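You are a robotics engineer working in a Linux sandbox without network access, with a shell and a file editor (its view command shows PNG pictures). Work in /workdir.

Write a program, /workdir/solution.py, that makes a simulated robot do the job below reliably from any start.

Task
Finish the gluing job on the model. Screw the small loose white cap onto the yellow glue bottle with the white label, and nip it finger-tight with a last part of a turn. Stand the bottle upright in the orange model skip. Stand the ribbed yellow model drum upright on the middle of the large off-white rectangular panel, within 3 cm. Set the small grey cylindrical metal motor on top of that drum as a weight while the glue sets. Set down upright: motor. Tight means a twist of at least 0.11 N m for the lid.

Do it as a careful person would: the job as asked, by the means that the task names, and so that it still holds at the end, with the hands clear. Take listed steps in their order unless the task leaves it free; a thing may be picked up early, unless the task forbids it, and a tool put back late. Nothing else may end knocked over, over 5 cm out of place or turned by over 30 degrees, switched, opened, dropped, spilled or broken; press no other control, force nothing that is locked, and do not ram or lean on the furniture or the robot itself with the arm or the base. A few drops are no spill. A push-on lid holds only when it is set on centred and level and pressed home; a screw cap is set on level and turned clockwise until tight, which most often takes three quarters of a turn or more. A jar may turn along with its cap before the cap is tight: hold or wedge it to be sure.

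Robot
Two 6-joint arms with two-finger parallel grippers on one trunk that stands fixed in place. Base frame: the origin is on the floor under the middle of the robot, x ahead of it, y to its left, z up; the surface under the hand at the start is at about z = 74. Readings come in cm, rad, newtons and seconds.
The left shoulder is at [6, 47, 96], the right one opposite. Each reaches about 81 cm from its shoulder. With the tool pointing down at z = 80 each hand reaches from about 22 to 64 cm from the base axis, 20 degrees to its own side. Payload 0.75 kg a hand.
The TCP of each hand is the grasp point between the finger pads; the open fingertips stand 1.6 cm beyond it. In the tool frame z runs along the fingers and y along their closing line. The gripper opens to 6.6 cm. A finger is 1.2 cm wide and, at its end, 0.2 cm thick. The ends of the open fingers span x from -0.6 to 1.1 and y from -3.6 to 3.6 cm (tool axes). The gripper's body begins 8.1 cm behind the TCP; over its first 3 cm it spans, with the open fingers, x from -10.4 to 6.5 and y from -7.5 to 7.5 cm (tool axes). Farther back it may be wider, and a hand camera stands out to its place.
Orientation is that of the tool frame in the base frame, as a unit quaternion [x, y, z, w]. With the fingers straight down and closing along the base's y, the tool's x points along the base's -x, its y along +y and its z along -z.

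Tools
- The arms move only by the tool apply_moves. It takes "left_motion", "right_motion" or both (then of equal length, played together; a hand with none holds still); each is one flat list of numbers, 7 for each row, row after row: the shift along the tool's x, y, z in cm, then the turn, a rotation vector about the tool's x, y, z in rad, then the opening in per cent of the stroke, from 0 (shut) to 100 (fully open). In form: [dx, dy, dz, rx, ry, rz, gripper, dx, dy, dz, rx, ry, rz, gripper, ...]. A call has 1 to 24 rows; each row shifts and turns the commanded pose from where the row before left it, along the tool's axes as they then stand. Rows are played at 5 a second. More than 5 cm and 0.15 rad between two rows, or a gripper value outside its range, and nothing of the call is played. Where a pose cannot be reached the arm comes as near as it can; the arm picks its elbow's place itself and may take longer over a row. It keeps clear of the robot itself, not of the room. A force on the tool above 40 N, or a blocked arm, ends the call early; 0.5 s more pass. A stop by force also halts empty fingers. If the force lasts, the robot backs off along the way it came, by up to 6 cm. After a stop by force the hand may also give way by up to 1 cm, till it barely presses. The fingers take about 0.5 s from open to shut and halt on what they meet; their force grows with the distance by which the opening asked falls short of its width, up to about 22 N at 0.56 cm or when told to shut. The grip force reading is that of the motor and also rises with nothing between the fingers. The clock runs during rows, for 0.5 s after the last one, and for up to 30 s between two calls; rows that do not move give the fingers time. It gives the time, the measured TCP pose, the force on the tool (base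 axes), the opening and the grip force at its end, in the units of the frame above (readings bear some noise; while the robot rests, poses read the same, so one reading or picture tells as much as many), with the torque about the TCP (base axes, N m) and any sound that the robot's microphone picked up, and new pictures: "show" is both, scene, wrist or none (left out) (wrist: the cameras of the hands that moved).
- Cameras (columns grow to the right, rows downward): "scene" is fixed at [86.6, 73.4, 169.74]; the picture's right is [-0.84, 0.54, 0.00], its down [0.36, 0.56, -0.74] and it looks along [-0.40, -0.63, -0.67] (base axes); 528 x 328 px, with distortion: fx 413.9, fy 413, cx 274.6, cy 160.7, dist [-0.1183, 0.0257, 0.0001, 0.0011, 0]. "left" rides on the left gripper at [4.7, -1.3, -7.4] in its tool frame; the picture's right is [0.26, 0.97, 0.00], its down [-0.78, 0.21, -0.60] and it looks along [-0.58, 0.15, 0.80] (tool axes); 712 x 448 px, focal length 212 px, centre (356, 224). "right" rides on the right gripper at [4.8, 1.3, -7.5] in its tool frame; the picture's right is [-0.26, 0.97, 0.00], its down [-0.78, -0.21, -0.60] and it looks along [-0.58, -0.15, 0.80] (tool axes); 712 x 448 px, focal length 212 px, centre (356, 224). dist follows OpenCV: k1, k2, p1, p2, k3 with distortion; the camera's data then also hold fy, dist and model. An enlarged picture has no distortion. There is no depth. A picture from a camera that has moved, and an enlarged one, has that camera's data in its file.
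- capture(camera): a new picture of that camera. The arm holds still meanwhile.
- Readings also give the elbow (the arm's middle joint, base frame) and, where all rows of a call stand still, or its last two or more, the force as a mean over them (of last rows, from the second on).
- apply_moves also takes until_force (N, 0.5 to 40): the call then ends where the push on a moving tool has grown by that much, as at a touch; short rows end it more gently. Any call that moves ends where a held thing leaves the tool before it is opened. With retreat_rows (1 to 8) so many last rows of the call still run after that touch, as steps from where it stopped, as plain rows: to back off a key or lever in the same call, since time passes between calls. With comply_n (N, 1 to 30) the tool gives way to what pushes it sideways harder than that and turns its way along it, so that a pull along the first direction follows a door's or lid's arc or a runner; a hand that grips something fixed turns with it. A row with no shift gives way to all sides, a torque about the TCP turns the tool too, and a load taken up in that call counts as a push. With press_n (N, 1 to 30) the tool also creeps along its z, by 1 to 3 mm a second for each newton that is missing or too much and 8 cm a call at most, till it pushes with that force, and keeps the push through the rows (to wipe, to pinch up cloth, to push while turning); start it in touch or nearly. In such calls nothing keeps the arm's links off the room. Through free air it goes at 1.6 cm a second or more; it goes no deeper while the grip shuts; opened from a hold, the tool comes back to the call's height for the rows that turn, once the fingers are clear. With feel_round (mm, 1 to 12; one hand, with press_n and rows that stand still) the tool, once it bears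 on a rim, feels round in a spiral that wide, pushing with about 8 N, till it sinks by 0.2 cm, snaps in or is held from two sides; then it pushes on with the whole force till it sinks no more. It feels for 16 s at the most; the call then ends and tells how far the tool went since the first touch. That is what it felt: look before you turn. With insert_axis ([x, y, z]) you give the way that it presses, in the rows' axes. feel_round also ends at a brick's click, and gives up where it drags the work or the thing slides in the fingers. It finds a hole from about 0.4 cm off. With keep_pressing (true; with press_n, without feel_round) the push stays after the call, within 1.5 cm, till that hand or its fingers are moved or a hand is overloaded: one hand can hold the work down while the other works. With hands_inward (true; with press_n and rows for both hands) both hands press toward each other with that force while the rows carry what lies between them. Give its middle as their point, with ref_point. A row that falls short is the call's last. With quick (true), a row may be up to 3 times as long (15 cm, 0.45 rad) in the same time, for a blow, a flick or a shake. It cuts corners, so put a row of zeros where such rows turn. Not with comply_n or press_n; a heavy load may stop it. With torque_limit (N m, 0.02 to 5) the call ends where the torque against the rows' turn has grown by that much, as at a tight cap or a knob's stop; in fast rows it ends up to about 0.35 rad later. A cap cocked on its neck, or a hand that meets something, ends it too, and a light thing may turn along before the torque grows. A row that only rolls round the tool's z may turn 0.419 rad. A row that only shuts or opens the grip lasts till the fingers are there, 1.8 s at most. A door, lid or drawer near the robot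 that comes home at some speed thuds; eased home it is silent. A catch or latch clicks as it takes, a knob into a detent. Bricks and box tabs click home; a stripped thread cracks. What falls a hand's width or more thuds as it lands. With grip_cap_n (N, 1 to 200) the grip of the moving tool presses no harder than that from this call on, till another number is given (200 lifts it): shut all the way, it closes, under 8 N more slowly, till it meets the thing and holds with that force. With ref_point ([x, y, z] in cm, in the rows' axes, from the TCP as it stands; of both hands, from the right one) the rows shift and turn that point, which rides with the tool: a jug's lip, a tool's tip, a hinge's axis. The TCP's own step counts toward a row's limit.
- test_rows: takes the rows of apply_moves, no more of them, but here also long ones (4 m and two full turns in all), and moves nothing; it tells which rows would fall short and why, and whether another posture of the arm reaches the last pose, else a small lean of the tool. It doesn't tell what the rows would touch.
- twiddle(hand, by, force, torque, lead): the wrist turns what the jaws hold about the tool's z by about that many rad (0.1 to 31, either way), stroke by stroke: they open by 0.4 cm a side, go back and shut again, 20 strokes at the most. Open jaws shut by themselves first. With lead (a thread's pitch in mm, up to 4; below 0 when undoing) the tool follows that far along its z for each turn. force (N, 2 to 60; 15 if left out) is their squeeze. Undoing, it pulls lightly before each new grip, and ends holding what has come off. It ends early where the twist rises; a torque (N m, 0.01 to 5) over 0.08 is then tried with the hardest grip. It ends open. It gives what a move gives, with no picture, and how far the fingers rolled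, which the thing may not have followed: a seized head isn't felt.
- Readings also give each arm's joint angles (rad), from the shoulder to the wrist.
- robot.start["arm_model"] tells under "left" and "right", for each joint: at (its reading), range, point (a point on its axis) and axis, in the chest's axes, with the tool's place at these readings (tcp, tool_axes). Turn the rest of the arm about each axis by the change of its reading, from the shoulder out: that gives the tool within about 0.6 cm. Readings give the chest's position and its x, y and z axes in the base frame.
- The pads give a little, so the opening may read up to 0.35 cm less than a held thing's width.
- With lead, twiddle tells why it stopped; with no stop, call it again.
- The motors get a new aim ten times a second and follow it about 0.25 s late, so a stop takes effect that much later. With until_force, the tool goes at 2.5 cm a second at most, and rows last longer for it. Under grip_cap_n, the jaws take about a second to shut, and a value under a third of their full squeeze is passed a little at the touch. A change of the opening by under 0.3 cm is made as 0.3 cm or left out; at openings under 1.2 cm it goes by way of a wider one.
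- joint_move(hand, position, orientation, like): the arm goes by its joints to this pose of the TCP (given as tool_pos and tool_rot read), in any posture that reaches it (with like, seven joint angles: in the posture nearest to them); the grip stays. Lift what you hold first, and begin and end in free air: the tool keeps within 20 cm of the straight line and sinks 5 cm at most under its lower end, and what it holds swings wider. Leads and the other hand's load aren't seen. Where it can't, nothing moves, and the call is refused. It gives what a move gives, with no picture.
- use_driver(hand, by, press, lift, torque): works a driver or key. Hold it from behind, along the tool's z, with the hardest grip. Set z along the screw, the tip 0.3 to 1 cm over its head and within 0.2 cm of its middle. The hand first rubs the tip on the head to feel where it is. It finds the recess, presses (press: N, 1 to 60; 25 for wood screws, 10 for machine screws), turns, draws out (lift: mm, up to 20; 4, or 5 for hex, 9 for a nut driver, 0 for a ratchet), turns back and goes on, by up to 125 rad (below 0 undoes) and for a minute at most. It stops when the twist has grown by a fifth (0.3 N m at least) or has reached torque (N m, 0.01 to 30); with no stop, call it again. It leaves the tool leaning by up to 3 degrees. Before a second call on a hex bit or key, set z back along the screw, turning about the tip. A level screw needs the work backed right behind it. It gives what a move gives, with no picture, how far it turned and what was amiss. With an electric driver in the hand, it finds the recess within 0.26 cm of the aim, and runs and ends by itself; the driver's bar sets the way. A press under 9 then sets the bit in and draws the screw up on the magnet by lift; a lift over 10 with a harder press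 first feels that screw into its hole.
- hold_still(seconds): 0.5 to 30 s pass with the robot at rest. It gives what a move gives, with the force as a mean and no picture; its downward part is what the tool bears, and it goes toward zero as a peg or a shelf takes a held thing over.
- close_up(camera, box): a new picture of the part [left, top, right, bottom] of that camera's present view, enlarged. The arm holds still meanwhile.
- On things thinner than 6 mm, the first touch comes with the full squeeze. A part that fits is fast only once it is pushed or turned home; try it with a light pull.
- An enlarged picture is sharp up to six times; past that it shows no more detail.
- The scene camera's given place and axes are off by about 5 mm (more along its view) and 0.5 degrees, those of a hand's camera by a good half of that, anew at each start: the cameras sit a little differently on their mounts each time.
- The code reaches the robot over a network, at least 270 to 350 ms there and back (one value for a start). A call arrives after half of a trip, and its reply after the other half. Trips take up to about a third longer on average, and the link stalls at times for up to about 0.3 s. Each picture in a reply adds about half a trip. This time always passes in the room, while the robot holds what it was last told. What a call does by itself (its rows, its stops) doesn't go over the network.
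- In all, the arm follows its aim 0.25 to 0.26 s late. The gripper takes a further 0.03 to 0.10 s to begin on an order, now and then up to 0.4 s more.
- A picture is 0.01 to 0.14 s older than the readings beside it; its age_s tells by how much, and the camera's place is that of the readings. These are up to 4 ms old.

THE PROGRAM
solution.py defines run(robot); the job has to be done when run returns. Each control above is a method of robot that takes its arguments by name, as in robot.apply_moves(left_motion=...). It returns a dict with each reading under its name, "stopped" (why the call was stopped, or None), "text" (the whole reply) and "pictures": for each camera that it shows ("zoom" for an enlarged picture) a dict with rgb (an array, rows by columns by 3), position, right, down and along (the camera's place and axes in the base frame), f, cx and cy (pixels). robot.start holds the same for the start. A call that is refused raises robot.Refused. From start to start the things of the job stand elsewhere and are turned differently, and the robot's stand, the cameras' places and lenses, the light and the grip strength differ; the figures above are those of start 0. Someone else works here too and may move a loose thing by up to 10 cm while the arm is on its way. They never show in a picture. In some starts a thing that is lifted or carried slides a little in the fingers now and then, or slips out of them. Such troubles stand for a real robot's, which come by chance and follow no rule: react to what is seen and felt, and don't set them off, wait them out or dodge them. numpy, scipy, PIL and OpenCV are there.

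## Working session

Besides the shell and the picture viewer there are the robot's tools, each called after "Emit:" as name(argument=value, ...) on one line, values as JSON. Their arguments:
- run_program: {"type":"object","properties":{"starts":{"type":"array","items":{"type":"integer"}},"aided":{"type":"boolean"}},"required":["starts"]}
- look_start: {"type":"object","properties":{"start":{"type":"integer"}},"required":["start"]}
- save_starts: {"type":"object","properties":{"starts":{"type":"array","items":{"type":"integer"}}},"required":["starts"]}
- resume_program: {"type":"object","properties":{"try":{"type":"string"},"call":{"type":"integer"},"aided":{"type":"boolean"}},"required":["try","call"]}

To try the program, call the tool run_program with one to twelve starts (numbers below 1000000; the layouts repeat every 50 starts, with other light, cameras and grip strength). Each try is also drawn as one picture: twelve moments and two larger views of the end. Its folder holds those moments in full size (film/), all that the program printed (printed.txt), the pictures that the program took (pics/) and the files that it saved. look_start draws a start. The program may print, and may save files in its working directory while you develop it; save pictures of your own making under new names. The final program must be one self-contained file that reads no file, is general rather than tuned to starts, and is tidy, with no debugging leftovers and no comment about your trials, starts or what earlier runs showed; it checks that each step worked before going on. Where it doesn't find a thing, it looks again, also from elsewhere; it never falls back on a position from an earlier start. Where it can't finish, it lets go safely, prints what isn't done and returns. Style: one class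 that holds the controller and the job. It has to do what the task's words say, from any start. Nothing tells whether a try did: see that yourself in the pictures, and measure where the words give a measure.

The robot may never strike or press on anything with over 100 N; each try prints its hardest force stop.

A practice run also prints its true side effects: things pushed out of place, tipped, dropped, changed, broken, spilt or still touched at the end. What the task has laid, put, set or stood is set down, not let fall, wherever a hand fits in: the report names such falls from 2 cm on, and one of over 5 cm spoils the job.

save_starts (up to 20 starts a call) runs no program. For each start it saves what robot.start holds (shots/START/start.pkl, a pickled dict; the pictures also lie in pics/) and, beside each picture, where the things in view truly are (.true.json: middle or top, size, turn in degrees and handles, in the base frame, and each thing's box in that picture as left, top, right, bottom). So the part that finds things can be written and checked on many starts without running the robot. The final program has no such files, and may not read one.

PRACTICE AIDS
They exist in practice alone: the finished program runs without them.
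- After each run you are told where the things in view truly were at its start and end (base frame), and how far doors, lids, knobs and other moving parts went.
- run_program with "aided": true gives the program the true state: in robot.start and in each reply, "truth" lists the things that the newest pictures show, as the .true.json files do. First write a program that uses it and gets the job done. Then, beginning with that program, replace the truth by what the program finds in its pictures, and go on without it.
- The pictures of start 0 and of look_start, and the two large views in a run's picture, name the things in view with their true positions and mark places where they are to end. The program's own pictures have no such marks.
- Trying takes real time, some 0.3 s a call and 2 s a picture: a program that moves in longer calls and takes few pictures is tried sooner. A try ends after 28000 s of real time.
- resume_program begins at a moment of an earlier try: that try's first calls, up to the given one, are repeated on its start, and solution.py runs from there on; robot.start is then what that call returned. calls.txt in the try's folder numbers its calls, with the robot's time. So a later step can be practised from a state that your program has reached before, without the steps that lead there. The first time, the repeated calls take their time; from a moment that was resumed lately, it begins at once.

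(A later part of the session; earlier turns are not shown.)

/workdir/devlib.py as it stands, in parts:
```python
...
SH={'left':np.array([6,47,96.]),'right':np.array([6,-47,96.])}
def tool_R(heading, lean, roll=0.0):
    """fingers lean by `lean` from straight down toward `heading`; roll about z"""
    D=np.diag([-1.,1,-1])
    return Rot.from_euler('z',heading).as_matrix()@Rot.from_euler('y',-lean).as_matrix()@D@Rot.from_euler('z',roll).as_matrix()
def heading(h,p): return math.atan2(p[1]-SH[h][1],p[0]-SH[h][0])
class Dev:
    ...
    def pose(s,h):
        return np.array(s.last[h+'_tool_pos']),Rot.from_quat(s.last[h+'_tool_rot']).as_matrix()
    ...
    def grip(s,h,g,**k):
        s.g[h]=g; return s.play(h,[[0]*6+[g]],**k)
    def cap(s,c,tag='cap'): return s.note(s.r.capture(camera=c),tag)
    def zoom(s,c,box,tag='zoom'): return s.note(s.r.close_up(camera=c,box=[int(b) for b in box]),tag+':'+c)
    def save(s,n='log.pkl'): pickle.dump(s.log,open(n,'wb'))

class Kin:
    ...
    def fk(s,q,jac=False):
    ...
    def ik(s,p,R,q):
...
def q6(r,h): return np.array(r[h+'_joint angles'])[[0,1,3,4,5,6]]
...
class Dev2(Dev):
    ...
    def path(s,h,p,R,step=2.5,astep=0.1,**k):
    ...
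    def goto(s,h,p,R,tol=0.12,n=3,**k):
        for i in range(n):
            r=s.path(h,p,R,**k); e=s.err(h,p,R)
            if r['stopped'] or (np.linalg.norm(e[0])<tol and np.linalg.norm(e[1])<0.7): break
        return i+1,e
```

View /workdir/v/m.png

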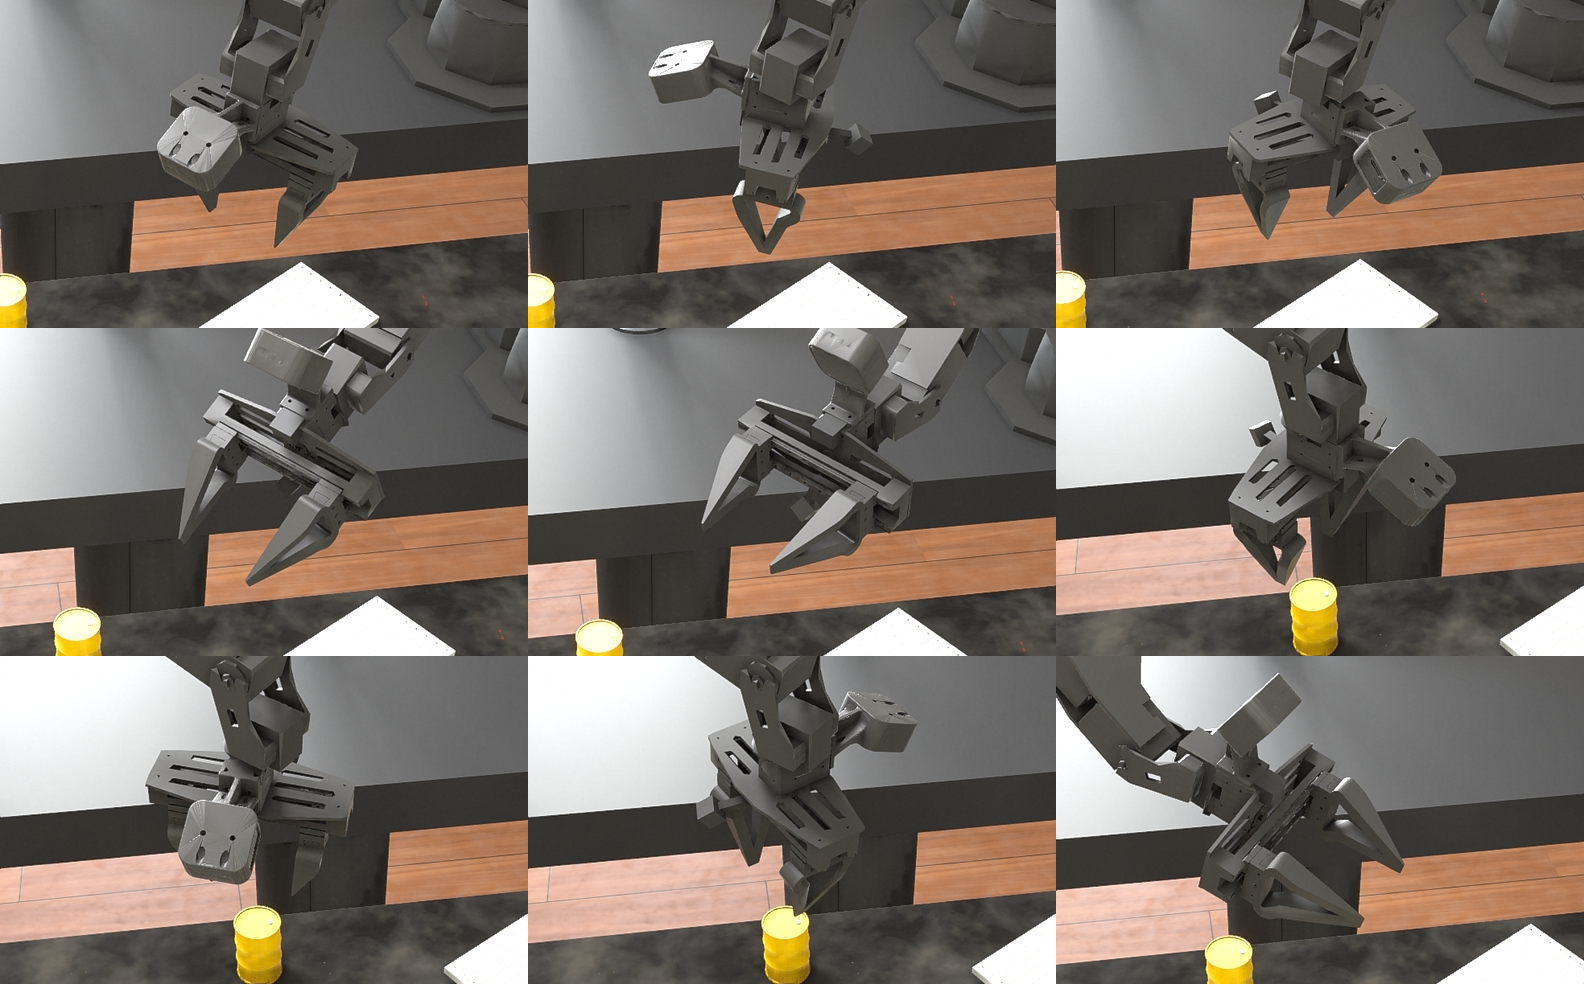

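View /workdir/v/m1.png

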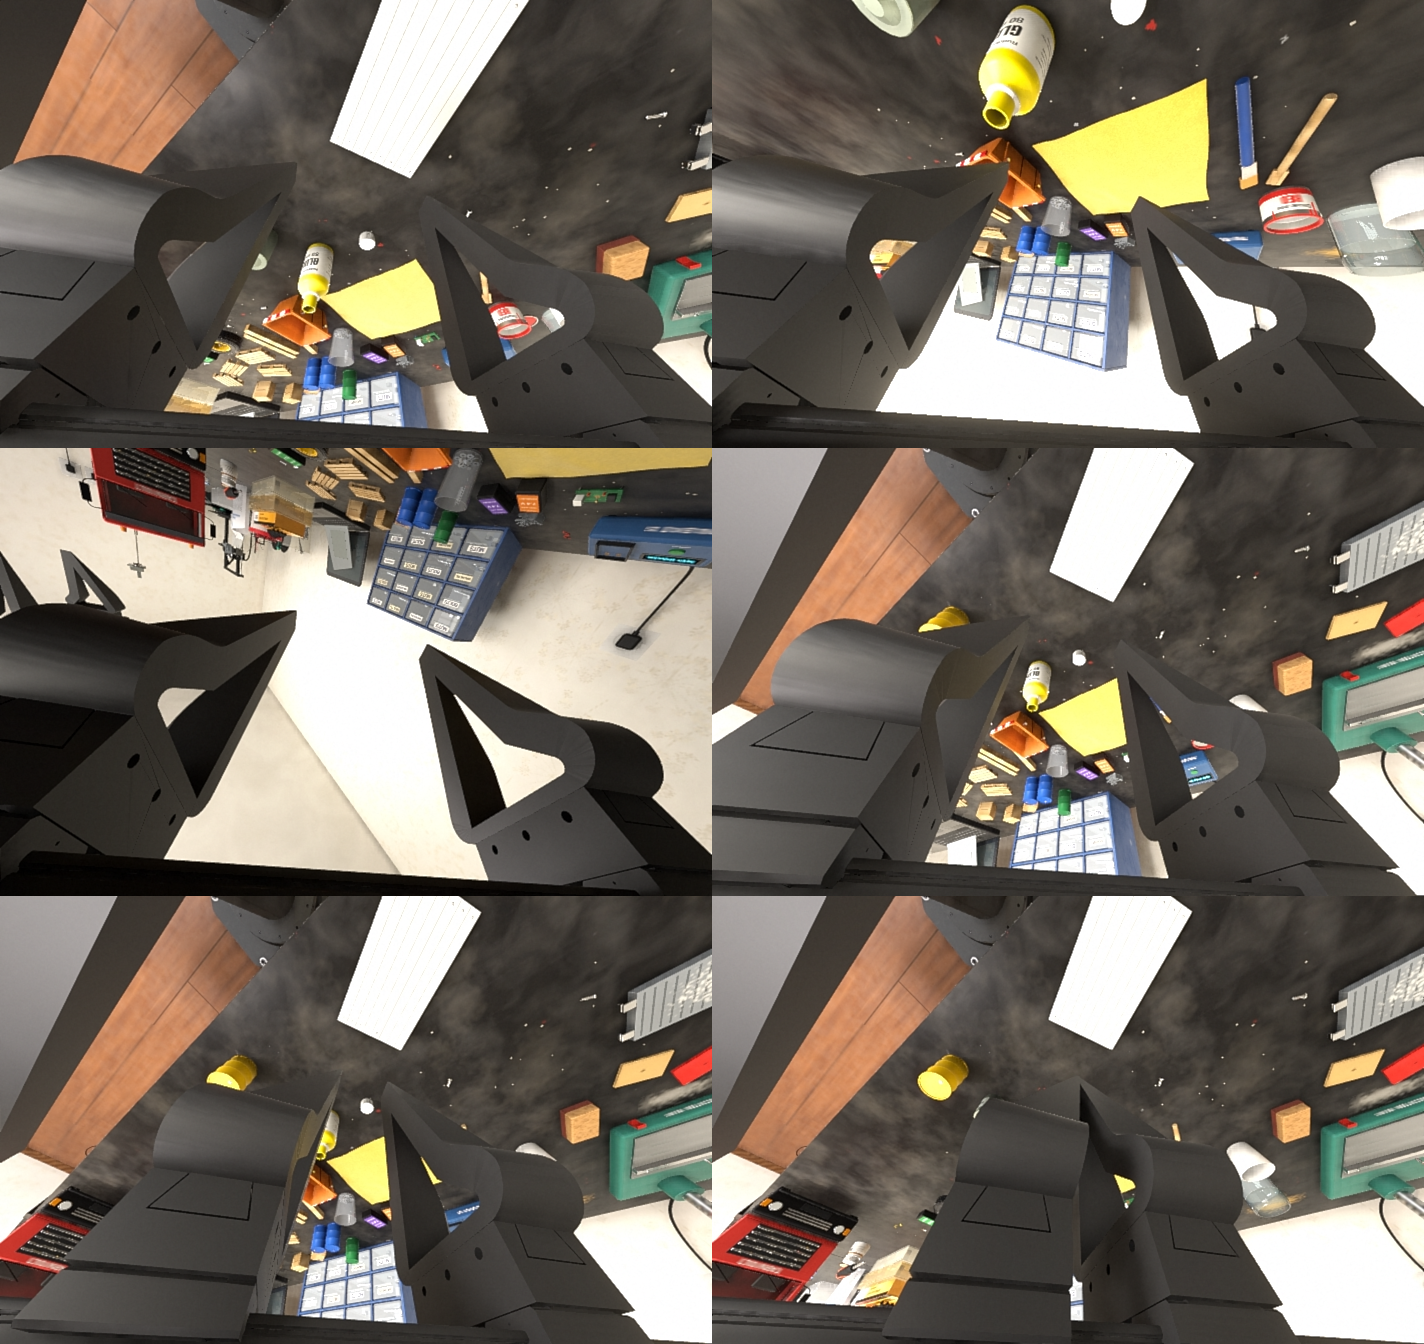

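```bash
cd /workdir; cat > ortho.py <<'E'
import pickle,cv2,numpy as np
from scipy.spatial.transform import Rotation as Rot
np.set_printoptions(precision=2,suppress=True,linewidth=200)
X0,Y0,RES,NX,NY=15,-45,0.1,700,900
def camR(c): return Rot.from_matrix(np.array([c['right'],c['down'],c['along']]).T).as_matrix()
def proj(c,P,R=None,t=None):
    R=camR(c) if R is None else R; t=c['position'] if t is None else t
    d=(P-t)@R; z=np.maximum(d[...,2],1e-3); x=d[...,0]/z;y=d[...,1]/z
    if 'dist' in c:
        k=c['dist']; r=np.minimum(x*x+y*y,2); g=1+k[0]*r+k[1]*r*r; x,y=x*g+2*k[2]*x*y+k[3]*(r+2*x*x),y*g+k[2]*(r+2*y*y)+2*k[3]*x*y
    return np.stack([c['f']*x+c['cx']-0.5,c.get('fy',c['f'])*y+c['cy']-0.5],-1)
G=np.stack(list(np.meshgrid(X0+RES*np.arange(NX),Y0+RES*np.arange(NY),indexing='ij'))+[np.full((NX,NY),74.)],-1)
def ortho(c,R=None,t=None):
    u=proj(c,G,R,t).astype(np.float32); h,w=c['rgb'].shape[:2]
    m=(u[...,0]>1)&(u[...,0]<w-2)&(u[...,1]>1)&(u[...,1]<h-2)
    return cv2.remap(c['rgb'],u[...,0],u[...,1],cv2.INTER_LINEAR),m
def band(im):
    g=np.log(im.astype(np.float32).mean(2)+8)
    return cv2.GaussianBlur(g,(0,0),1.5)-cv2.GaussianBlur(g,(0,0),12)
if __name__=='__main__':
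    L=pickle.load(open('runs/006_start6/log.pkl','rb'))
    M=np.zeros((NX,NY,3),np.uint8)
    for t,r,l in L:
        if t.startswith('map'):
            o,m=ortho(r['pictures']['zoom']); M[m]=o[m]
    W=[r['pictures']['left'] for t,r,l in L if t=='pose' and 'left' in r['pictures']]
    a=ortho(W[0])[0]
    s=ortho(L[0][1]['pictures']['scene'])[0]
    f=lambda x: cv2.cvtColor(np.clip(band(x)*700+128,0,255).astype(np.uint8),cv2.COLOR_GRAY2BGR)
    cv2.imwrite('v/m.png',np.vstack([np.hstack([M[:,:,::-1],a[:,:,::-1]]),np.hstack([f(M),f(a)])]))
E
python3 ortho.py
```

```text
(no output)
```

View /workdir/v/m.png

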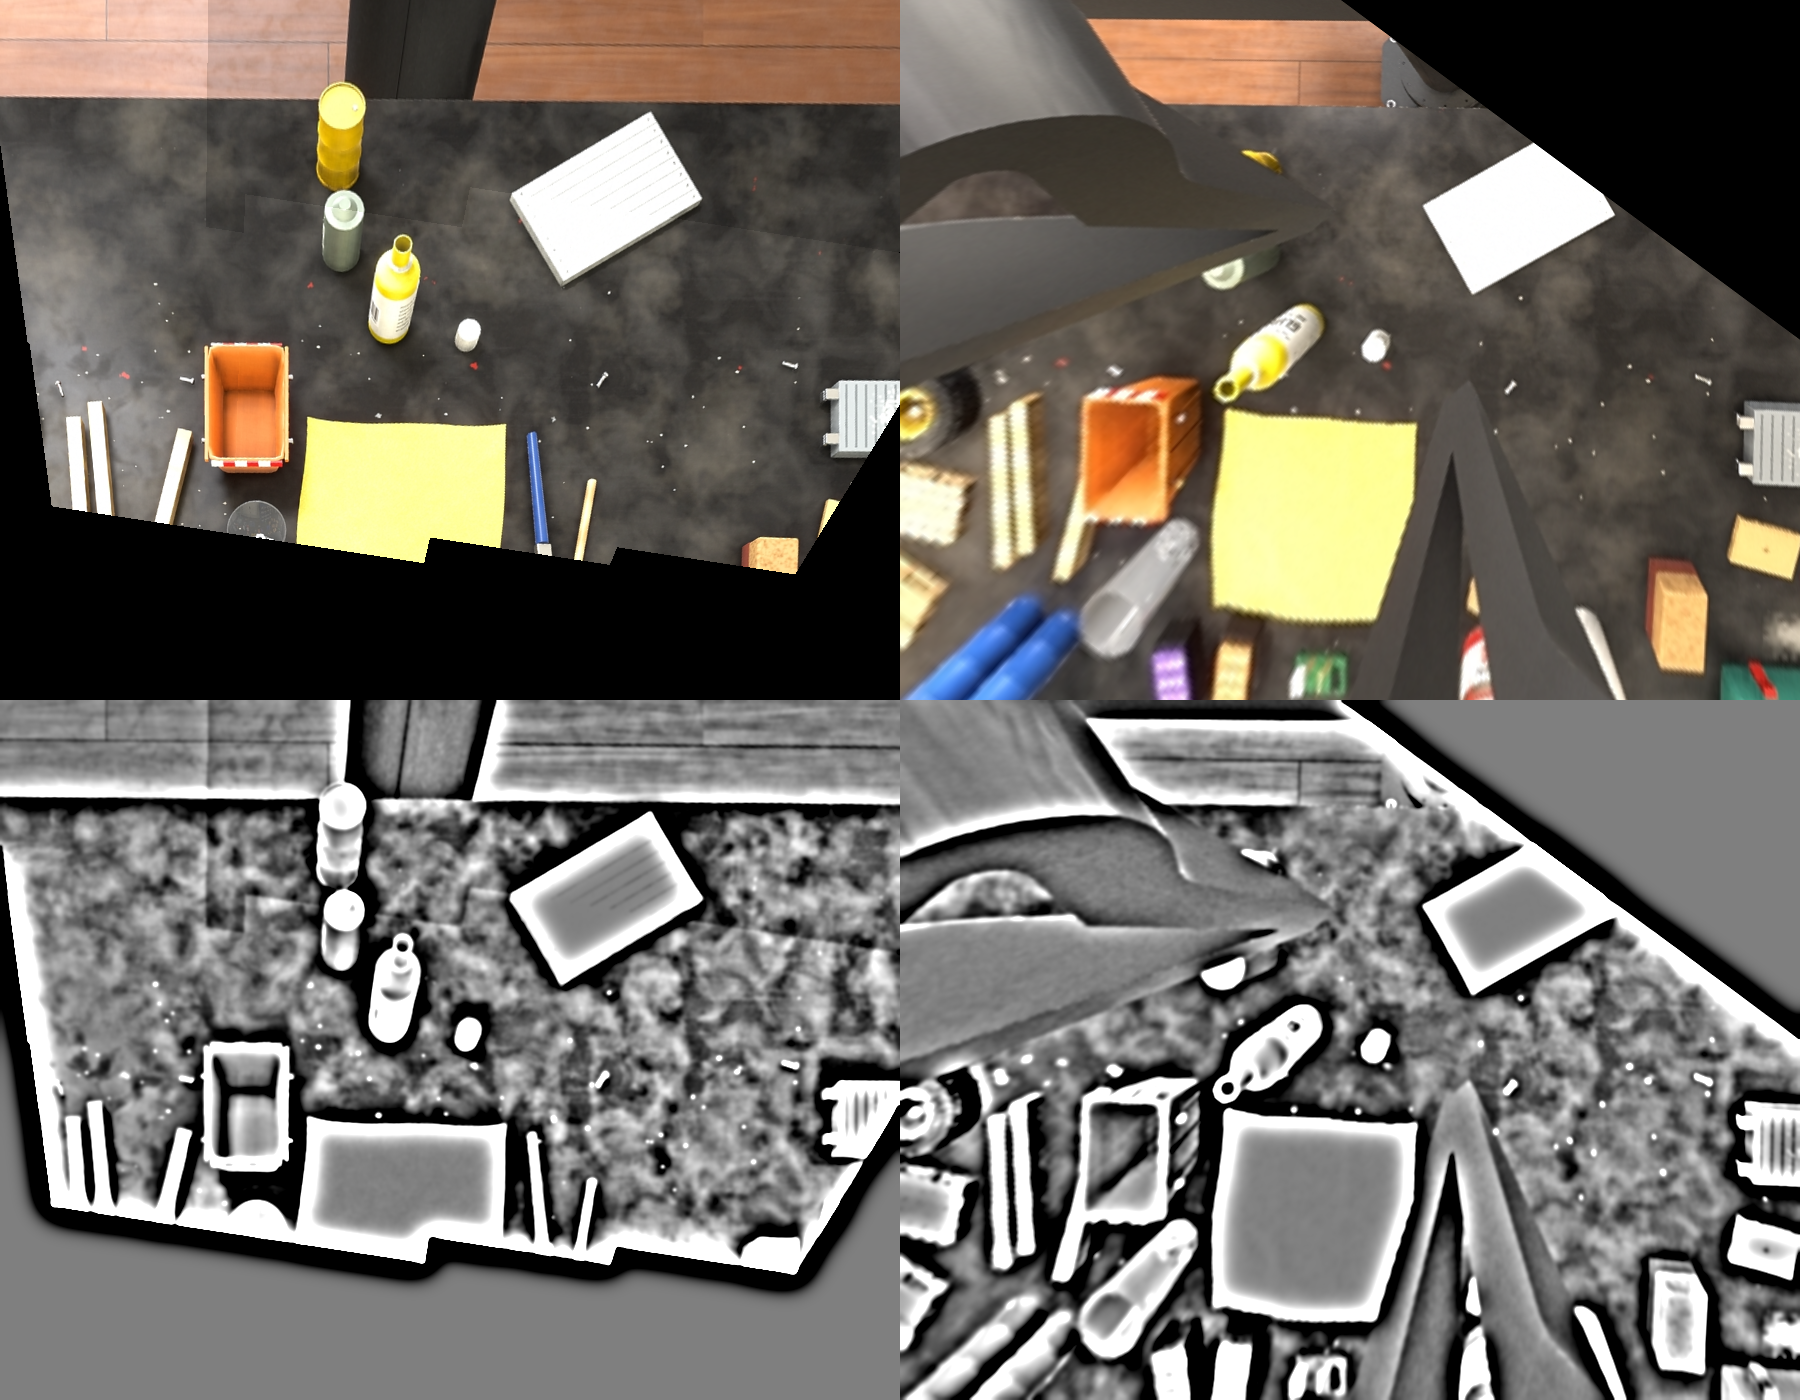

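```bash
cd /workdir; cat > reg.py <<'E'
import pickle,cv2,numpy as np,time
from scipy.spatial.transform import Rotation as Rot
from scipy.optimize import least_squares
from ortho import proj,camR
np.set_printoptions(precision=2,suppress=True,linewidth=200)
X0,Y0,RES,NX,NY=15,-48,0.125,520,768
G=np.stack(list(np.meshgrid(X0+RES*np.arange(NX),Y0+RES*np.arange(NY),indexing='ij'))+[np.full((NX,NY),74.)],-1).astype(np.float32)
def benchmask(rgb):
    f=cv2.GaussianBlur(rgb,(0,0),1.2).astype(np.float32); v=f.max(2); s=(v-f.min(2))/(v+15)
    bad=((s>0.3)|(v>150)).astype(np.uint8)
    bad=cv2.morphologyEx(bad,cv2.MORPH_OPEN,np.ones((5,5),np.uint8))
    return 1-cv2.dilate(bad,np.ones((7,7),np.uint8))
def relief(c,R=None,t=None,maxpx=0.5):
    R=camR(c) if R is None else R; t=c['position'] if t is None else t
    if 'g' not in c:
        c['g']=np.log(c['rgb'].astype(np.float32).mean(2)+8); c['m']=benchmask(c['rgb'])
        c['m'][:2]=0;c['m'][-2:]=0;c['m'][:,:2]=0;c['m'][:,-2:]=0
    u=proj(c,G,R.astype(np.float32),t.astype(np.float32)).astype(np.float32)
    g=cv2.remap(c['g'],u[...,0],u[...,1],cv2.INTER_LINEAR); m=cv2.remap(c['m'],u[...,0],u[...,1],cv2.INTER_NEAREST).astype(np.float32)
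    bl=lambda s: cv2.GaussianBlur(g*m,(0,0),s)/(cv2.GaussianBlur(m,(0,0),s)+1e-4)
    b=(bl(1.2)-bl(7))*m
    return np.tanh(b/0.08).astype(np.float32),m
def make_map(pics):
    S=np.zeros((NX,NY),np.float32);W=S.copy()
    for c in pics:
        b,m=relief(c); S+=b;W+=m
    return S/np.maximum(W,1),(W>0).astype(np.float32)
def match(M,Mm,b,m,rad,half=16,stride=20):
    out=[]
    for i in range(half,NX-half,stride):
        for j in range(half,NY-half,stride):
            if m[i-half:i+half,j-half:j+half].mean()<0.75 or Mm[i-half:i+half,j-half:j+half].mean()<0.4: continue
            i0,j0=max(0,i-half-rad),max(0,j-half-rad)
            s=cv2.matchTemplate(M[i0:i+half+rad,j0:j+half+rad],b[i-half:i+half,j-half:j+half],cv2.TM_CCOEFF_NORMED)
            a,c=np.unravel_index(s.argmax(),s.shape)
            if s[a,c]<0.45 or a in(0,s.shape[0]-1) or c in(0,s.shape[1]-1): continue
            da=0.5*(s[a-1,c]-s[a+1,c])/(s[a-1,c]-2*s[a,c]+s[a+1,c]-1e-9); dc=0.5*(s[a,c-1]-s[a,c+1])/(s[a,c-1]-2*s[a,c]+s[a,c+1]-1e-9)
            out.append([i-.5,j-.5,i0+a+da+half-.5,j0+c+dc+half-.5,s[a,c]])
    return np.array(out).reshape(-1,5)
def W3(ij): return np.c_[X0+RES*ij[:,0],Y0+RES*ij[:,1],np.full(len(ij),74.)]
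def register(c,M,Mm,R=None,t=None,verbose=False):
    R=camR(c) if R is None else R; t=np.array(c['position']) if t is None else t
    for it,rad in enumerate((32,8,3)):
        b,m=relief(c,R,t); o=match(M,Mm,b,m,rad)
        if len(o)<6: return None
        A=W3(o[:,:2]);B=W3(o[:,2:4]); rays=(A-t)@R
        def res(x,idx=slice(None)):
            d=rays[idx]@(Rot.from_rotvec(x[:3]).as_matrix()@R).T; tt=t+x[3:]
            return (tt+d*((74-tt[2])/d[:,2:]))[:,:2]-B[idx,:2]
        if it==0:
            H,inl=cv2.findHomography(A[:,:2],B[:,:2],cv2.RANSAC,0.4); inl=inl.ravel()>0
        else: inl=np.ones(len(o),bool)
        s=least_squares(lambda x:np.r_[res(x,inl).ravel()/0.05,x[3:]/2],np.zeros(6),loss='cauchy')
        e=np.linalg.norm(res(s.x),axis=1)
        R=Rot.from_rotvec(s.x[:3]).as_matrix()@R; t=t+s.x[3:]
        if verbose: print(len(o),inl.sum(),(e<0.15).sum(),np.median(e))
    cov=np.linalg.inv(s.jac.T@s.jac)
    return R,t,(e<0.15).sum(),np.median(e),np.sqrt(np.diag(cov))
if __name__=='__main__':
  for run in ['006_start6','006_start3']:
    L=pickle.load(open(f'runs/{run}/log.pkl','rb'))
    M,Mm=make_map([r['pictures']['zoom'] for t,r,l in L if t.startswith('map')])
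    for tag,r,l in L:
        if tag=='pose':
            h=list(r['pictures'])[0]; c=r['pictures'][h]; t0=time.time()
            o=register(c,M,Mm)
            if o is None: print(h,'fail'); continue
            R,t,n,e,sd=o
            dR=R@camR(c).T; p=np.array(l[h+'_tool_pos']); Rt=Rot.from_quat(l[h+'_tool_rot']).as_matrix()
            pt=t+dR@(p-c['position'])
            print(h[0],p.round(0),np.round(l[h+'_joint angles'],1)[[5,6]],n,'%.2f'%e,'rot',np.degrees(Rot.from_matrix(dR).as_rotvec()).round(1),'tool',(Rt.T@np.degrees(Rot.from_matrix(dR).as_rotvec())).round(1),'tcp',pt-p,'sd %.2f %.2f'%(np.degrees(sd[:3].max()),sd[3:].max()))
  print(time.time()-t0)
E
python3 reg.py
```

```text
l [36. 10. 98.] [ 1.5 -0. ] 171 0.08 rot [-1.9  0.2  0.9] tool [ 1.3 -1.4 -0.9] tcp [-0.51 -0.52  0.68] sd 0.06 0.03
l [36. 10. 90.] [1.2 0. ] 141 0.05 rot [-1.8  0.1  1.3] tool [ 1.2 -1.3 -1.3] tcp [-0.48 -0.62  0.62] sd 0.05 0.02
l [36. 10. 90.] [ 1.2 -1.2] 101 0.05 rot [-1.7  0.5  1.1] tool [-0.4 -1.7 -1.1] tcp [-0.16 -0.13  0.77] sd 0.07 0.04
l [36. 10. 90.] [1.2 1.2] 152 0.06 rot [-1.9 -0.1  1.3] tool [ 1.9  0.5 -1.2] tcp [-0.27 -0.85  0.51] sd 0.03 0.02
l [36. 10. 90.] [ 1.2 -0. ] 136 0.06 rot [-1.7  0.2  1.3] tool [ 1.2 -1.2 -1.3] tcp [-0.49 -0.64  0.63] sd 0.05 0.03
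l [45. 20. 90.] [1.2 0. ] 135 0.06 rot [-2.1 -0.2  1.2] tool [ 1.6 -1.4 -1.2] tcp [-0.23 -0.54  0.6 ] sd 0.06 0.03
l [30.  5. 90.] [1.3 0. ] 155 0.07 rot [-1.7  0.6  1.2] tool [ 1.3 -1.2 -1.2] tcp [-0.6  -0.53  0.75] sd 0.04 0.02
l [50. -0. 90.] [0.9 0. ] 92 0.04 rot [-2.   0.7  0.9] tool [ 1.2 -1.  -1.7] tcp [-0.43 -0.27  0.76] sd 0.06 0.03
l [50.  5. 90.] [ 0.8 -0.8] 42 0.05 rot [-1.9  0.5  1.2] tool [-0.1 -1.4 -1.9] tcp [-0.27  0.02  0.65] sd 0.14 0.07
l [42.  0. 91.] [0.8 0. ] 116 0.05 rot [-1.9  0.7  1.1] tool [ 1.  -1.1 -1.8] tcp [-0.53 -0.24  0.8 ] sd 0.06 0.03
l [40. -0. 95.] [ 0. -0.] 48 0.06 rot [-1.9  0.9  1.3] tool [-0.1 -1.  -2.3] tcp [-0.3   0.35  0.76] sd 0.11 0.10
left fail
l [36. 10. 98.] [ 1.5 -0. ] 173 0.08 rot [-1.8  0.3  0.9] tool [ 1.4 -1.2 -0.9] tcp [-0.51 -0.59  0.68] sd 0.05 0.03
r [ 36. -10.  98.] [1.5 0. ] 191 0.06 rot [-1.6  3.7 -1.6] tool [-1.9  3.6  1.6] tcp [ 0.16 -1.33 -0.16] sd 0.04 0.02
r [ 36. -10.  90.] [1.2 0. ] 167 0.07 rot [-1.7  3.7 -2. ] tool [-1.8  3.6  2. ] tcp [ 0.18 -1.31 -0.21] sd 0.03 0.02
r [ 36. -10.  90.] [1.2 1.2] 114 0.05 rot [-1.4  3.8 -2.1] tool [2.5 3.2 2.1] tcp [ 0.5  -1.59 -0.09] sd 0.06 0.03
r [ 36. -10.  90.] [ 1.2 -1.2] 104 0.08 rot [-2.2  3.6 -2.1] tool [-4.2  0.1  2.1] tcp [-0.13 -1.4  -0.12] sd 0.03 0.02
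r [ 36. -10.  90.] [1.2 0. ] 163 0.07 rot [-1.7  3.6 -2. ] tool [-1.8  3.6  2. ] tcp [ 0.18 -1.29 -0.18] sd 0.02 0.02
r [ 45. -20.  90.] [1.2 0. ] 82 0.06 rot [-0.6  3.8 -2. ] tool [-1.6  3.5  2. ] tcp [-0.01 -1.15 -0.13] sd 0.07 0.04
r [30. -5. 90.] [ 1.3 -0. ] 208 0.08 rot [-2.3  3.3 -2. ] tool [-1.8  3.6  2. ] tcp [ 0.34 -1.34 -0.22] sd 0.03 0.02
r [50. -0. 90.] [0.9 0. ] 107 0.04 rot [-1.1  3.9 -1.4] tool [-1.2  3.5  2.2] tcp [ 0.64 -1.18 -0.7 ] sd 0.04 0.03
r [50. -5. 90.] [0.8 0.8] 78 0.04 rot [-0.8  3.8 -1.6] tool [1.7 3.1 2.4] tcp [ 0.74 -1.26 -0.66] sd 0.10 0.04
r [42. -0. 91.] [ 0.7 -0. ] 129 0.05 rot [-1.5  3.9 -1.6] tool [-1.1  3.6  2.5] tcp [ 0.69 -1.17 -0.74] sd 0.04 0.03
r [40. -0. 95.] [-0.  -0.1] 133 0.06 rot [-2.1  3.2 -1.8] tool [0.8 3.6 2.1] tcp [ 1.06 -0.62 -0.97] sd 0.04 0.04
right fail
r [ 36. -10.  98.] [1.5 0. ] 196 0.06 rot [-1.7  3.7 -1.7] tool [-1.8  3.6  1.6] tcp [ 0.12 -1.29 -0.12] sd 0.04 0.02
l [36. 10. 98.] [ 1.5 -0. ] 99 0.07 rot [-0.8 -1.  -0.2] tool [-0.2 -1.3  0.2] tcp [ 0.47  0.47 -0.39] sd 0.06 0.04
l [36. 10. 90.] [ 1.2 -0. ] 78 0.06 rot [-0.9 -0.9 -0.5] tool [-0.1 -1.3  0.5] tcp [ 0.44  0.41 -0.33] sd 0.06 0.03
l [36. 10. 90.] [ 1.2 -1.2] 67 0.08 rot [-0.7 -1.1 -0.3] tool [-1.3 -0.1  0.3] tcp [ 0.36  0.07 -0.34] sd 0.08 0.04
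l [36. 10. 90.] [1.2 1.2] 123 0.06 rot [-1.2 -0.8 -0.5] tool [ 1.4 -0.4  0.5] tcp [ 0.13  0.54 -0.23] sd 0.04 0.02
l [36. 10. 90.] [ 1.2 -0. ] 73 0.06 rot [-0.9 -0.9 -0.5] tool [-0.2 -1.2  0.5] tcp [ 0.39  0.37 -0.4 ] sd 0.06 0.03
l [45. 20. 90.] [1.2 0. ] 77 0.07 rot [-0.1 -1.2 -0.4] tool [-0.6 -1.   0.4] tcp [ 0.41  0.48 -0.47] sd 0.07 0.03
l [30.  5. 90.] [1.3 0. ] 106 0.08 rot [-1.2 -0.8 -0.4] tool [-0.1 -1.4  0.4] tcp [ 0.41  0.27 -0.37] sd 0.04 0.03
l [50.  0. 90.] [0.9 0. ] 23 0.06 rot [-0.5 -0.8 -0.3] tool [-0.1 -0.9  0.4] tcp [0.49 0.14 0.  ] sd 0.07 0.04
l [50.  5. 90.] [ 0.8 -0.8] 11 0.12 rot [-1.  -0.3 -0.5] tool [-0.2 -1.1  0.2] tcp [ 0.69  0.07 -0.36] sd 0.41 0.16
l [42. -0. 91.] [ 0.8 -0. ] 48 0.08 rot [-0.9 -0.8 -0.5] tool [ 0.1 -1.2  0.5] tcp [ 0.55  0.17 -0.05] sd 0.05 0.04
l [40.  0. 95.] [-0.  0.] 21 0.09 rot [-1.  -1.  -0.4] tool [ 0.2 -1.4  0.4] tcp [ 0.14 -0.07  0.19] sd 0.13 0.12
left fail
l [36. 10. 98.] [ 1.5 -0. ] 96 0.07 rot [-1.  -1.  -0.3] tool [-0.2 -1.3  0.3] tcp [ 0.43  0.5  -0.34] sd 0.06 0.03
r [ 36. -10.  98.] [ 1.5 -0. ] 109 0.08 rot [-3.4 -1.7  1.6] tool [ 3.5  1.6 -1.6] tcp [ 0.57  0.42 -0.29] sd 0.04 0.03
r [ 36. -10.  90.] [ 1.2 -0. ] 90 0.10 rot [-3.3 -1.6  2.3] tool [ 3.3  1.6 -2.3] tcp [ 0.5   0.39 -0.28] sd 0.03 0.02
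r [ 36. -10.  90.] [1.2 1.2] 87 0.06 rot [-2.8 -1.5  2.3] tool [ 2.2 -2.3 -2.3] tcp [ 0.2   0.5  -0.39] sd 0.04 0.02
r [ 36. -10.  90.] [ 1.2 -1.2] 76 0.09 rot [-3.3 -2.   2.3] tool [ 0.1  3.9 -2.3] tcp [ 0.69  0.58 -0.18] sd 0.04 0.04
r [ 36. -10.  90.] [ 1.2 -0. ] 91 0.09 rot [-3.3 -1.6  2.3] tool [ 3.3  1.6 -2.3] tcp [ 0.49  0.4  -0.26] sd 0.04 0.03
r [ 45. -20.  90.] [ 1.2 -0. ] 47 0.07 rot [-3.6 -0.5  2.3] tool [ 3.2  1.6 -2.3] tcp [ 0.44  0.42 -0.25] sd 0.07 0.04
r [30. -5. 90.] [ 1.3 -0. ] 121 0.10 rot [-3.  -2.1  2.2] tool [ 3.4  1.6 -2.2] tcp [ 0.49  0.41 -0.27] sd 0.03 0.02
r [50.  0. 90.] [0.9 0. ] 69 0.05 rot [-3.6 -1.3  1.9] tool [ 2.1  1.7 -3.3] tcp [ 0.16  0.73 -0.47] sd 0.04 0.03
r [50. -5. 90.] [0.8 0.8] 60 0.05 rot [-3.2 -1.1  2.4] tool [ 2.1 -0.1 -3.6] tcp [-0.01  0.87 -0.62] sd 0.09 0.04
r [42.  0. 91.] [0.8 0. ] 110 0.06 rot [-3.4 -1.7  2.2] tool [ 2.   1.6 -3.6] tcp [ 0.14  0.74 -0.43] sd 0.03 0.03
r [40.  0. 95.] [-0. -0.] 82 0.08 rot [-3.2 -1.5  2.9] tool [-0.8  1.7 -4.2] tcp [-0.33  1.33 -0.53] sd 0.06 0.05
r [40. -0. 97.] [-0.5 -0. ] 17 0.09 rot [-2.8 -1.1  3.7] tool [-3.   1.6 -3.3] tcp [-0.5   1.67 -0.63] sd 0.42 0.29
r [ 36. -10.  98.] [1.5 0. ] 109 0.08 rot [-3.4 -1.7  1.6] tool [ 3.4  1.6 -1.6] tcp [ 0.54  0.41 -0.26] sd 0.03 0.02
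0.5447394847869873
```

```bash
cd /workdir; cat > solution.py <<'E'
import sys; sys.path.insert(0,'/workdir')
from devlib import *
from ortho import proj
def run(robot):
    d=Dev2(robot)
    sc=robot.start['pictures']['scene']
    for h in SH:
        sg=1 if h=='left' else -1
        p=np.array([25,35*sg,103.]); d.goto(h,p,tool_R(heading(h,p),0),n=1)
    for n in ['glue bottle','lid','yellow model drum','drive motor','model skip']:
        u=proj(sc,np.array(d.truth[n]['centre'])); d.zoom('scene',[u[0]-44,u[1]-27,u[0]+44,u[1]+27],'obj')
    for h in SH:
        sg=1 if h=='left' else -1
        p=np.array([45,25*sg,108.]); d.goto(h,p,tool_R(heading(h,p),1.75),n=1)
        for g in (100,65,33,0):
            d.grip(h,g); d.cap(h,'grip'); d.zoom(h,[236,130,476,280],'tip')
        d.grip(h,100)
        p=np.array([25,35*sg,103.]); d.goto(h,p,tool_R(heading(h,p),0),n=1)
    # self-collision probe, high above the bench
    B=np.array([36,4,92.])
    for roll in (0,1.2,-1.2,2.4):
        d.grip('left',33)
        p=B+[0,0,10.5]; d.goto('left',p,tool_R(heading('left',p),0,roll),n=2)
        d.grip('right',100)
        for th in (5,15,25,35):
          for zt in (4,5.5):
            R=tool_R(heading('right',B),np.radians(90-th)); tgt=B+[0,0,zt]
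            p0,R0=d.pose('right')
            a=tgt-12*R[:,2]
            rows=d.rows('right',a,R,n=3)+d.rows('right',tgt+2*R[:,2],R,frm=(a,R),n=14)
            r=robot.test_rows(right_motion=[float(x) for w in rows for x in w])
            print(roll,th,zt,r['text'][:200])
    d.save()
E
```

```text
(no output)
```

Emit:
run_program(starts=[6], aided=true)

```text
start 6: the program ran to its end; ended at 92 s after 87 calls; force stops 0; side effects: none; picture: runs/007_start6/film.png
truly, at the start (base frame, cm): glue bottle middle [47.5, -5.7, 78.9], turned -99.0 degrees; model skip middle [58.0, -19.5, 76.3], turned 0.0 degrees; yellow model drum middle [32.1, -10.7, 77.1], turned 85.0 degrees; spare floor panel middle [35.2, 15.8, 74.4], turned -59.0 degrees; drive motor middle [40.4, -10.4, 76.8], turned -52.0 degrees; lid middle [49.0, 2.0, 74.8], turned -90.0 degrees; paint brush middle [66.4, 9.1, 74.5], turned 5.0 degrees; yellow duster middle [67.3, -4.4, 74.0], its own corners [[57.3, 6.0, 74.1], [56.7, -13.8, 74.1], [76.6, -14.4, 74.2], [77.2, 5.3, 74.1]], 100% lying open; paint stirrer middle [69.1, 13.4, 74.4], turned -10.0 degrees; spare wheel middle [57.0, -44.5, 75.1], turned -90.0 degrees
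truly, at the end (base frame, cm): glue bottle middle [47.5, -5.7, 78.9], turned -99.0 degrees; model skip middle [58.0, -19.5, 76.3], turned 0.0 degrees; yellow model drum middle [32.1, -10.7, 77.1], turned 85.0 degrees; spare floor panel middle [35.2, 15.8, 74.4], turned -59.0 degrees; drive motor middle [40.4, -10.4, 76.8], turned -52.0 degrees; lid middle [49.0, 2.0, 74.8], turned -90.0 degrees; near cab door middle [27.5, -74.5, 89.9], turned to 0.0 degrees (shut 0.0, open 80.0); paint brush middle [66.4, 9.1, 74.5], turned 5.0 degrees; yellow duster middle [67.3, -4.4, 74.0], its own corners [[57.3, 6.0, 74.1], [56.7, -13.8, 74.1], [76.6, -14.4, 74.2], [77.2, 5.3, 74.1]], 100% lying open; spare wheel middle [57.0, -44.5, 75.1], turned -90.0 degrees; paint stirrer middle [69.1, 13.4, 74.4], turned -10.0 degrees
truly, parts that move: near cab door turns from 0 (shut) to 80 (open) degrees: 0 at the start, 0 to 0 on the way, 0 at the end
0 5 4 every row is in reach
0 5 5.5 every row is in reach
0 15 4 every row is in reach
0 15 5.5 right hand would fall short: row 3 (row 3: the arm can't take that pose from this posture; short by 6.5 cm and 0.297 rad; another posture of the arm reaches the last pose)
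0 25 4 every row is in reach
0 25 5.5 every row is in reach
0 35 4 every row is in reach
0 35 5.5 every row is in reach
1.2 5 4 right hand would fall short: row 3 (row 3: the arm can't take that pose from this posture; short by 9.8 cm and 0.506 rad; another posture of the arm reaches the last pose)
1.2 5 5.5 every row is in reach
1.2 15 4 every row is in reach
1.2 15 5.5 every row is in reach
1.2 25 4 every row is in reach
1.2 25 5.5 every row is in reach
1.2 35 4 every row is in reach
1.2 35 5.5 every row is in reach
-1.2 5 4 every row is in reach
-1.2 5 5.5 every row is in reach
-1.2 15 4 every row is in reach
-1.2 15 5.5 every row is in reach
-1.2 25 4 every row is in reach
-1.2 25 5.5 every row is in reach
-1.2 35 4 every row is in reach
-1.2 35 5.5 every row is in reach
2.4 5 4 every row is in reach
2.4 5 5.5 every row is in reach
2.4 15 4 every row is in reach
2.4 15 5.5 every row is in reach
2.4 25 4 every row is in reach
2.4 25 5.5 every row is in reach
2.4 35 4 every row is in reach
2.4 35 5.5 every row is in reach
```

```bash
cd /workdir; python3 - <<'E'
import pickle,cv2,numpy as np
L=pickle.load(open('runs/007_start6/log.pkl','rb'))
ims=[r['pictures']['zoom']['rgb'][:,:,::-1] for t,r,l in L if t.startswith('obj')]
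ims=[cv2.resize(i[:,130:400],None,fx=1.15,fy=1.15) for i in ims]
top=np.hstack(ims)
g=lambda im:(255*(im/255.)**0.5).astype(np.uint8)
a=[g(r['pictures']['left']['rgb'][:,:,::-1]) for t,r,l in L if t=='grip' and 'left' in r['pictures']]
b=[g(r['pictures']['zoom']['rgb'][:,:,::-1]) for t,r,l in L if t=='tip:left']
bot=np.vstack([np.hstack([a[0],b[0]]),np.hstack([a[2],b[3]])])
top=cv2.resize(top,(bot.shape[1],int(top.shape[0]*bot.shape[1]/top.shape[1])))
cv2.imwrite('v/m.png',np.vstack([top,bot]))
E
```

```text
(no output)
```

View /workdir/v/m.png

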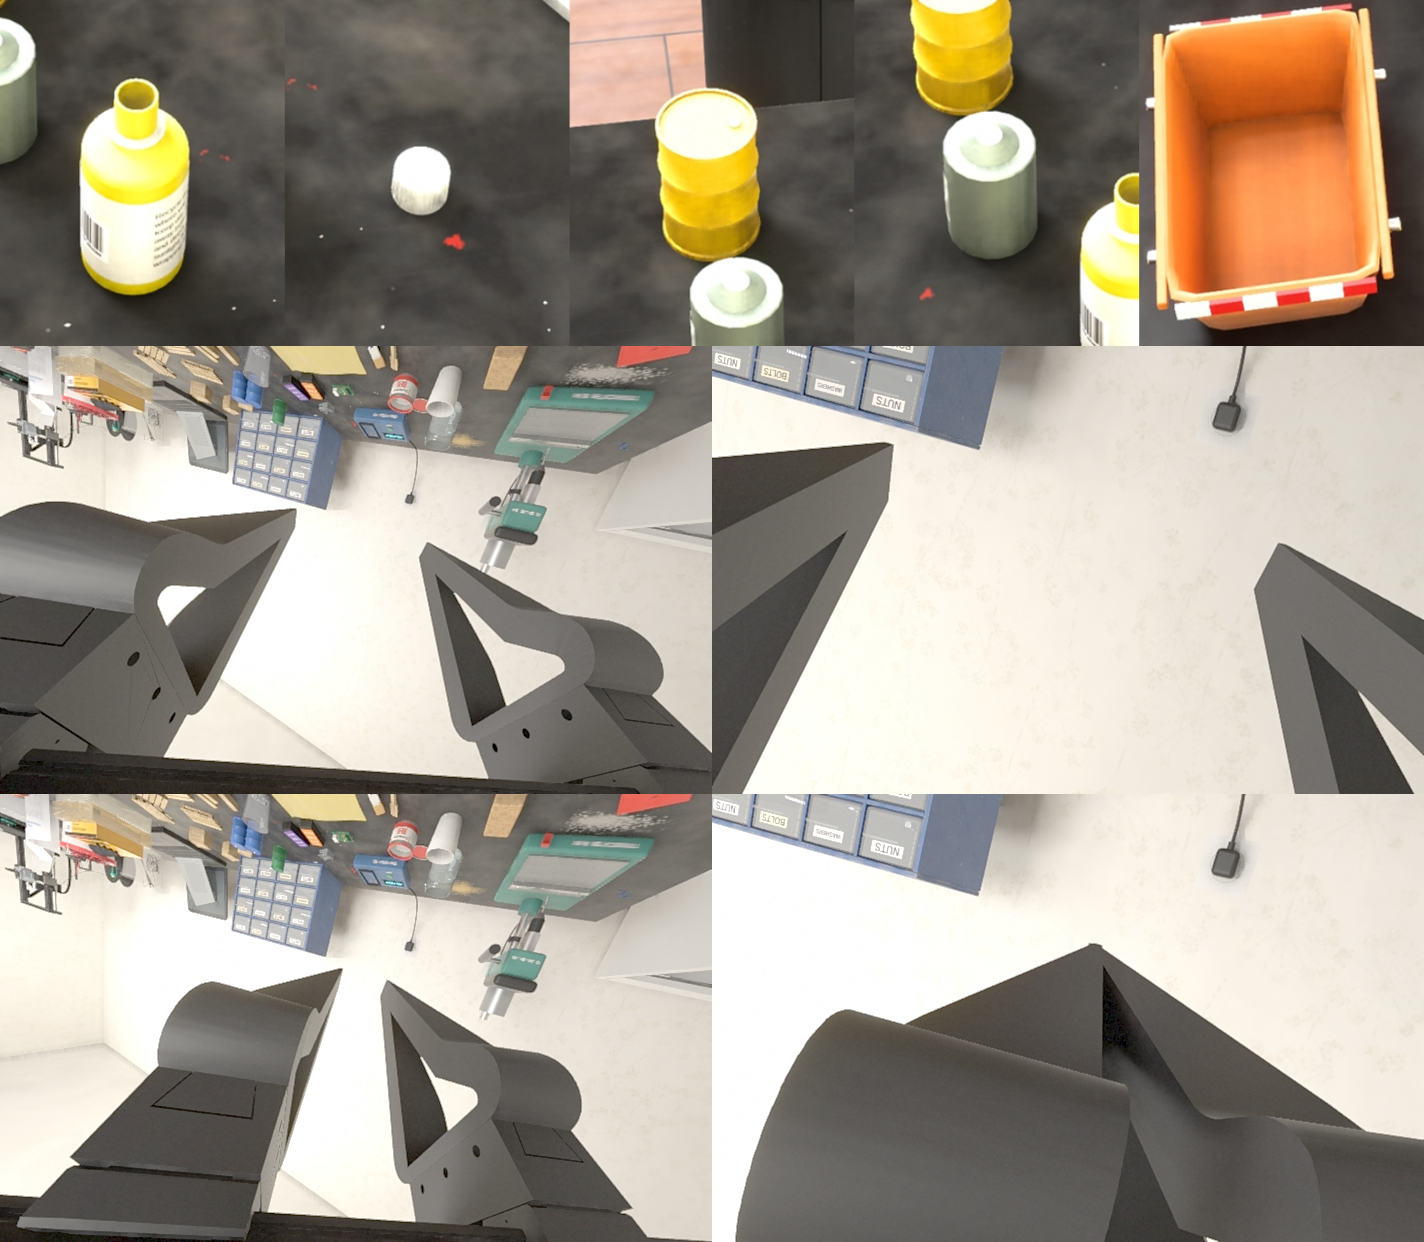

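```bash
cd /workdir; cat > calib1.py <<'E'
import pickle,numpy as np
from reg import *
from devlib import Kin,q6
for run in ['006_start6','006_start3']:
    L=pickle.load(open(f'runs/{run}/log.pkl','rb'))
    M,Mm=make_map([r['pictures']['zoom'] for t,r,l in L if t.startswith('map')])
    K={h:Kin(L[0][1]['arm_model'][h],np.array([0,0,96.])) for h in('left','right')}
    obs=[]
    for tag,r,l in L:
        if tag=='pose':
            h=list(r['pictures'])[0]; c=r['pictures'][h]
            o=register(c,M,Mm)
            if o is None or o[2]<40: continue
            p=np.array(l[h+'_tool_pos']); Rt=Rot.from_quat(l[h+'_tool_rot']).as_matrix()
            obs.append((h,q6(l,h),p,Rt,camR(c),np.array(c['position']),o[0],o[1]))
    pickle.dump((K,obs),open(f'v/obs_{run}.pkl','wb'))
E
python3 calib1.py; cat > calib2.py <<'E'
import pickle,numpy as np
from reg import *
for run in ['006_start6','006_start3']:
    K,obs=pickle.load(open(f'v/obs_{run}.pkl','rb'))
    mount={}
    for h in K:
        o=[x for x in obs if x[0]==h]
        mount[h]=(Rot.from_matrix([x[3].T@x[4] for x in o]).mean().as_matrix(),np.mean([x[3].T@(x[5]-x[2]) for x in o],0))
    def res(x):
        out=[]
        for h,q,p,Rt,Rc,tc,R,t in obs:
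            y=x[:12] if h=='left' else x[12:24]
            Rm,tm=mount[h]; Rt=Rc@Rm.T
            q=K[h].ik(p,Rt,q)
            p2,R2=K[h].fk(q+y[:6]); t2=p2+R2@(tm+y[6:9]); R2=R2@Rot.from_rotvec(y[9:12]).as_matrix()@Rm
            Rw=Rot.from_rotvec(x[24:27]).as_matrix(); c=np.array([40,0,74.])
            t2=Rw@(t2-c)+c+x[27:30]; R2=Rw@R2
            out.append(np.r_[(t-t2)/0.1,Rot.from_matrix(R@R2.T).as_rotvec()/0.003])
        return np.array(out)
    pr=np.r_[np.tile(np.r_[[0.04]*6,[0.4]*3,[0.005]*3],2),[0.008]*3,[0.8,0.8,0.3]]
    s=least_squares(lambda x:np.r_[res(x).ravel(),x/pr],np.zeros(30)); x=s.x
    sd=np.sqrt(np.diag(np.linalg.inv(s.jac.T@s.jac)))
    for h,y,e in (('left',x[:12],sd[:12]),('right',x[12:24],sd[12:24])): print(h,'dq',np.degrees(y[:6]),'cam',y[6:9],e[6:9],mount[h][1]+y[6:9],'rot',np.degrees(y[9:]))
    print('world',np.degrees(x[24:27]),x[27:])
    r=res(x); print('rms cm',r[:,:3].std(0)*0.1,'deg',np.degrees(r[:,3:].std(0)*0.003))
E
python3 calib2.py
```

```text
left dq [ 0.49  0.27 -0.37  1.03 -0.79  0.87] cam [ 0.25 -0.13 -0.39] [0.05 0.06 0.09] [ 5.02 -1.51 -7.87] rot [ 0.21 -0.03 -0.01]
right dq [-2.08 -0.19  0.82  1.95  2.55 -0.15] cam [-0.12  0.22  0.45] [0.05 0.06 0.09] [ 4.68  1.42 -6.97] rot [-0.2   0.27 -0.01]
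world [-0.35 -0.06  0.54] [0.23 0.13 0.41]
rms cm [0.07 0.11 0.09] deg [0.19 0.16 0.13]
left dq [ 0.66 -0.48  0.26 -0.4  -1.05  0.15] cam [-0.09  0.37  0.54] [0.06 0.07 0.17] [ 4.73 -1.   -6.95] rot [ 0.04  0.22 -0.02]
right dq [ 0.99  0.69 -0.77 -3.29  1.09 -0.07] cam [ 0.04 -0.08  0.07] [0.05 0.06 0.09] [ 4.86  1.11 -7.37] rot [0.02 0.43 0.  ]
world [-0.24 -0.01  0.22] [ 0.28  0.65 -0.03]
rms cm [0.06 0.05 0.07] deg [0.13 0.06 0.05]
```

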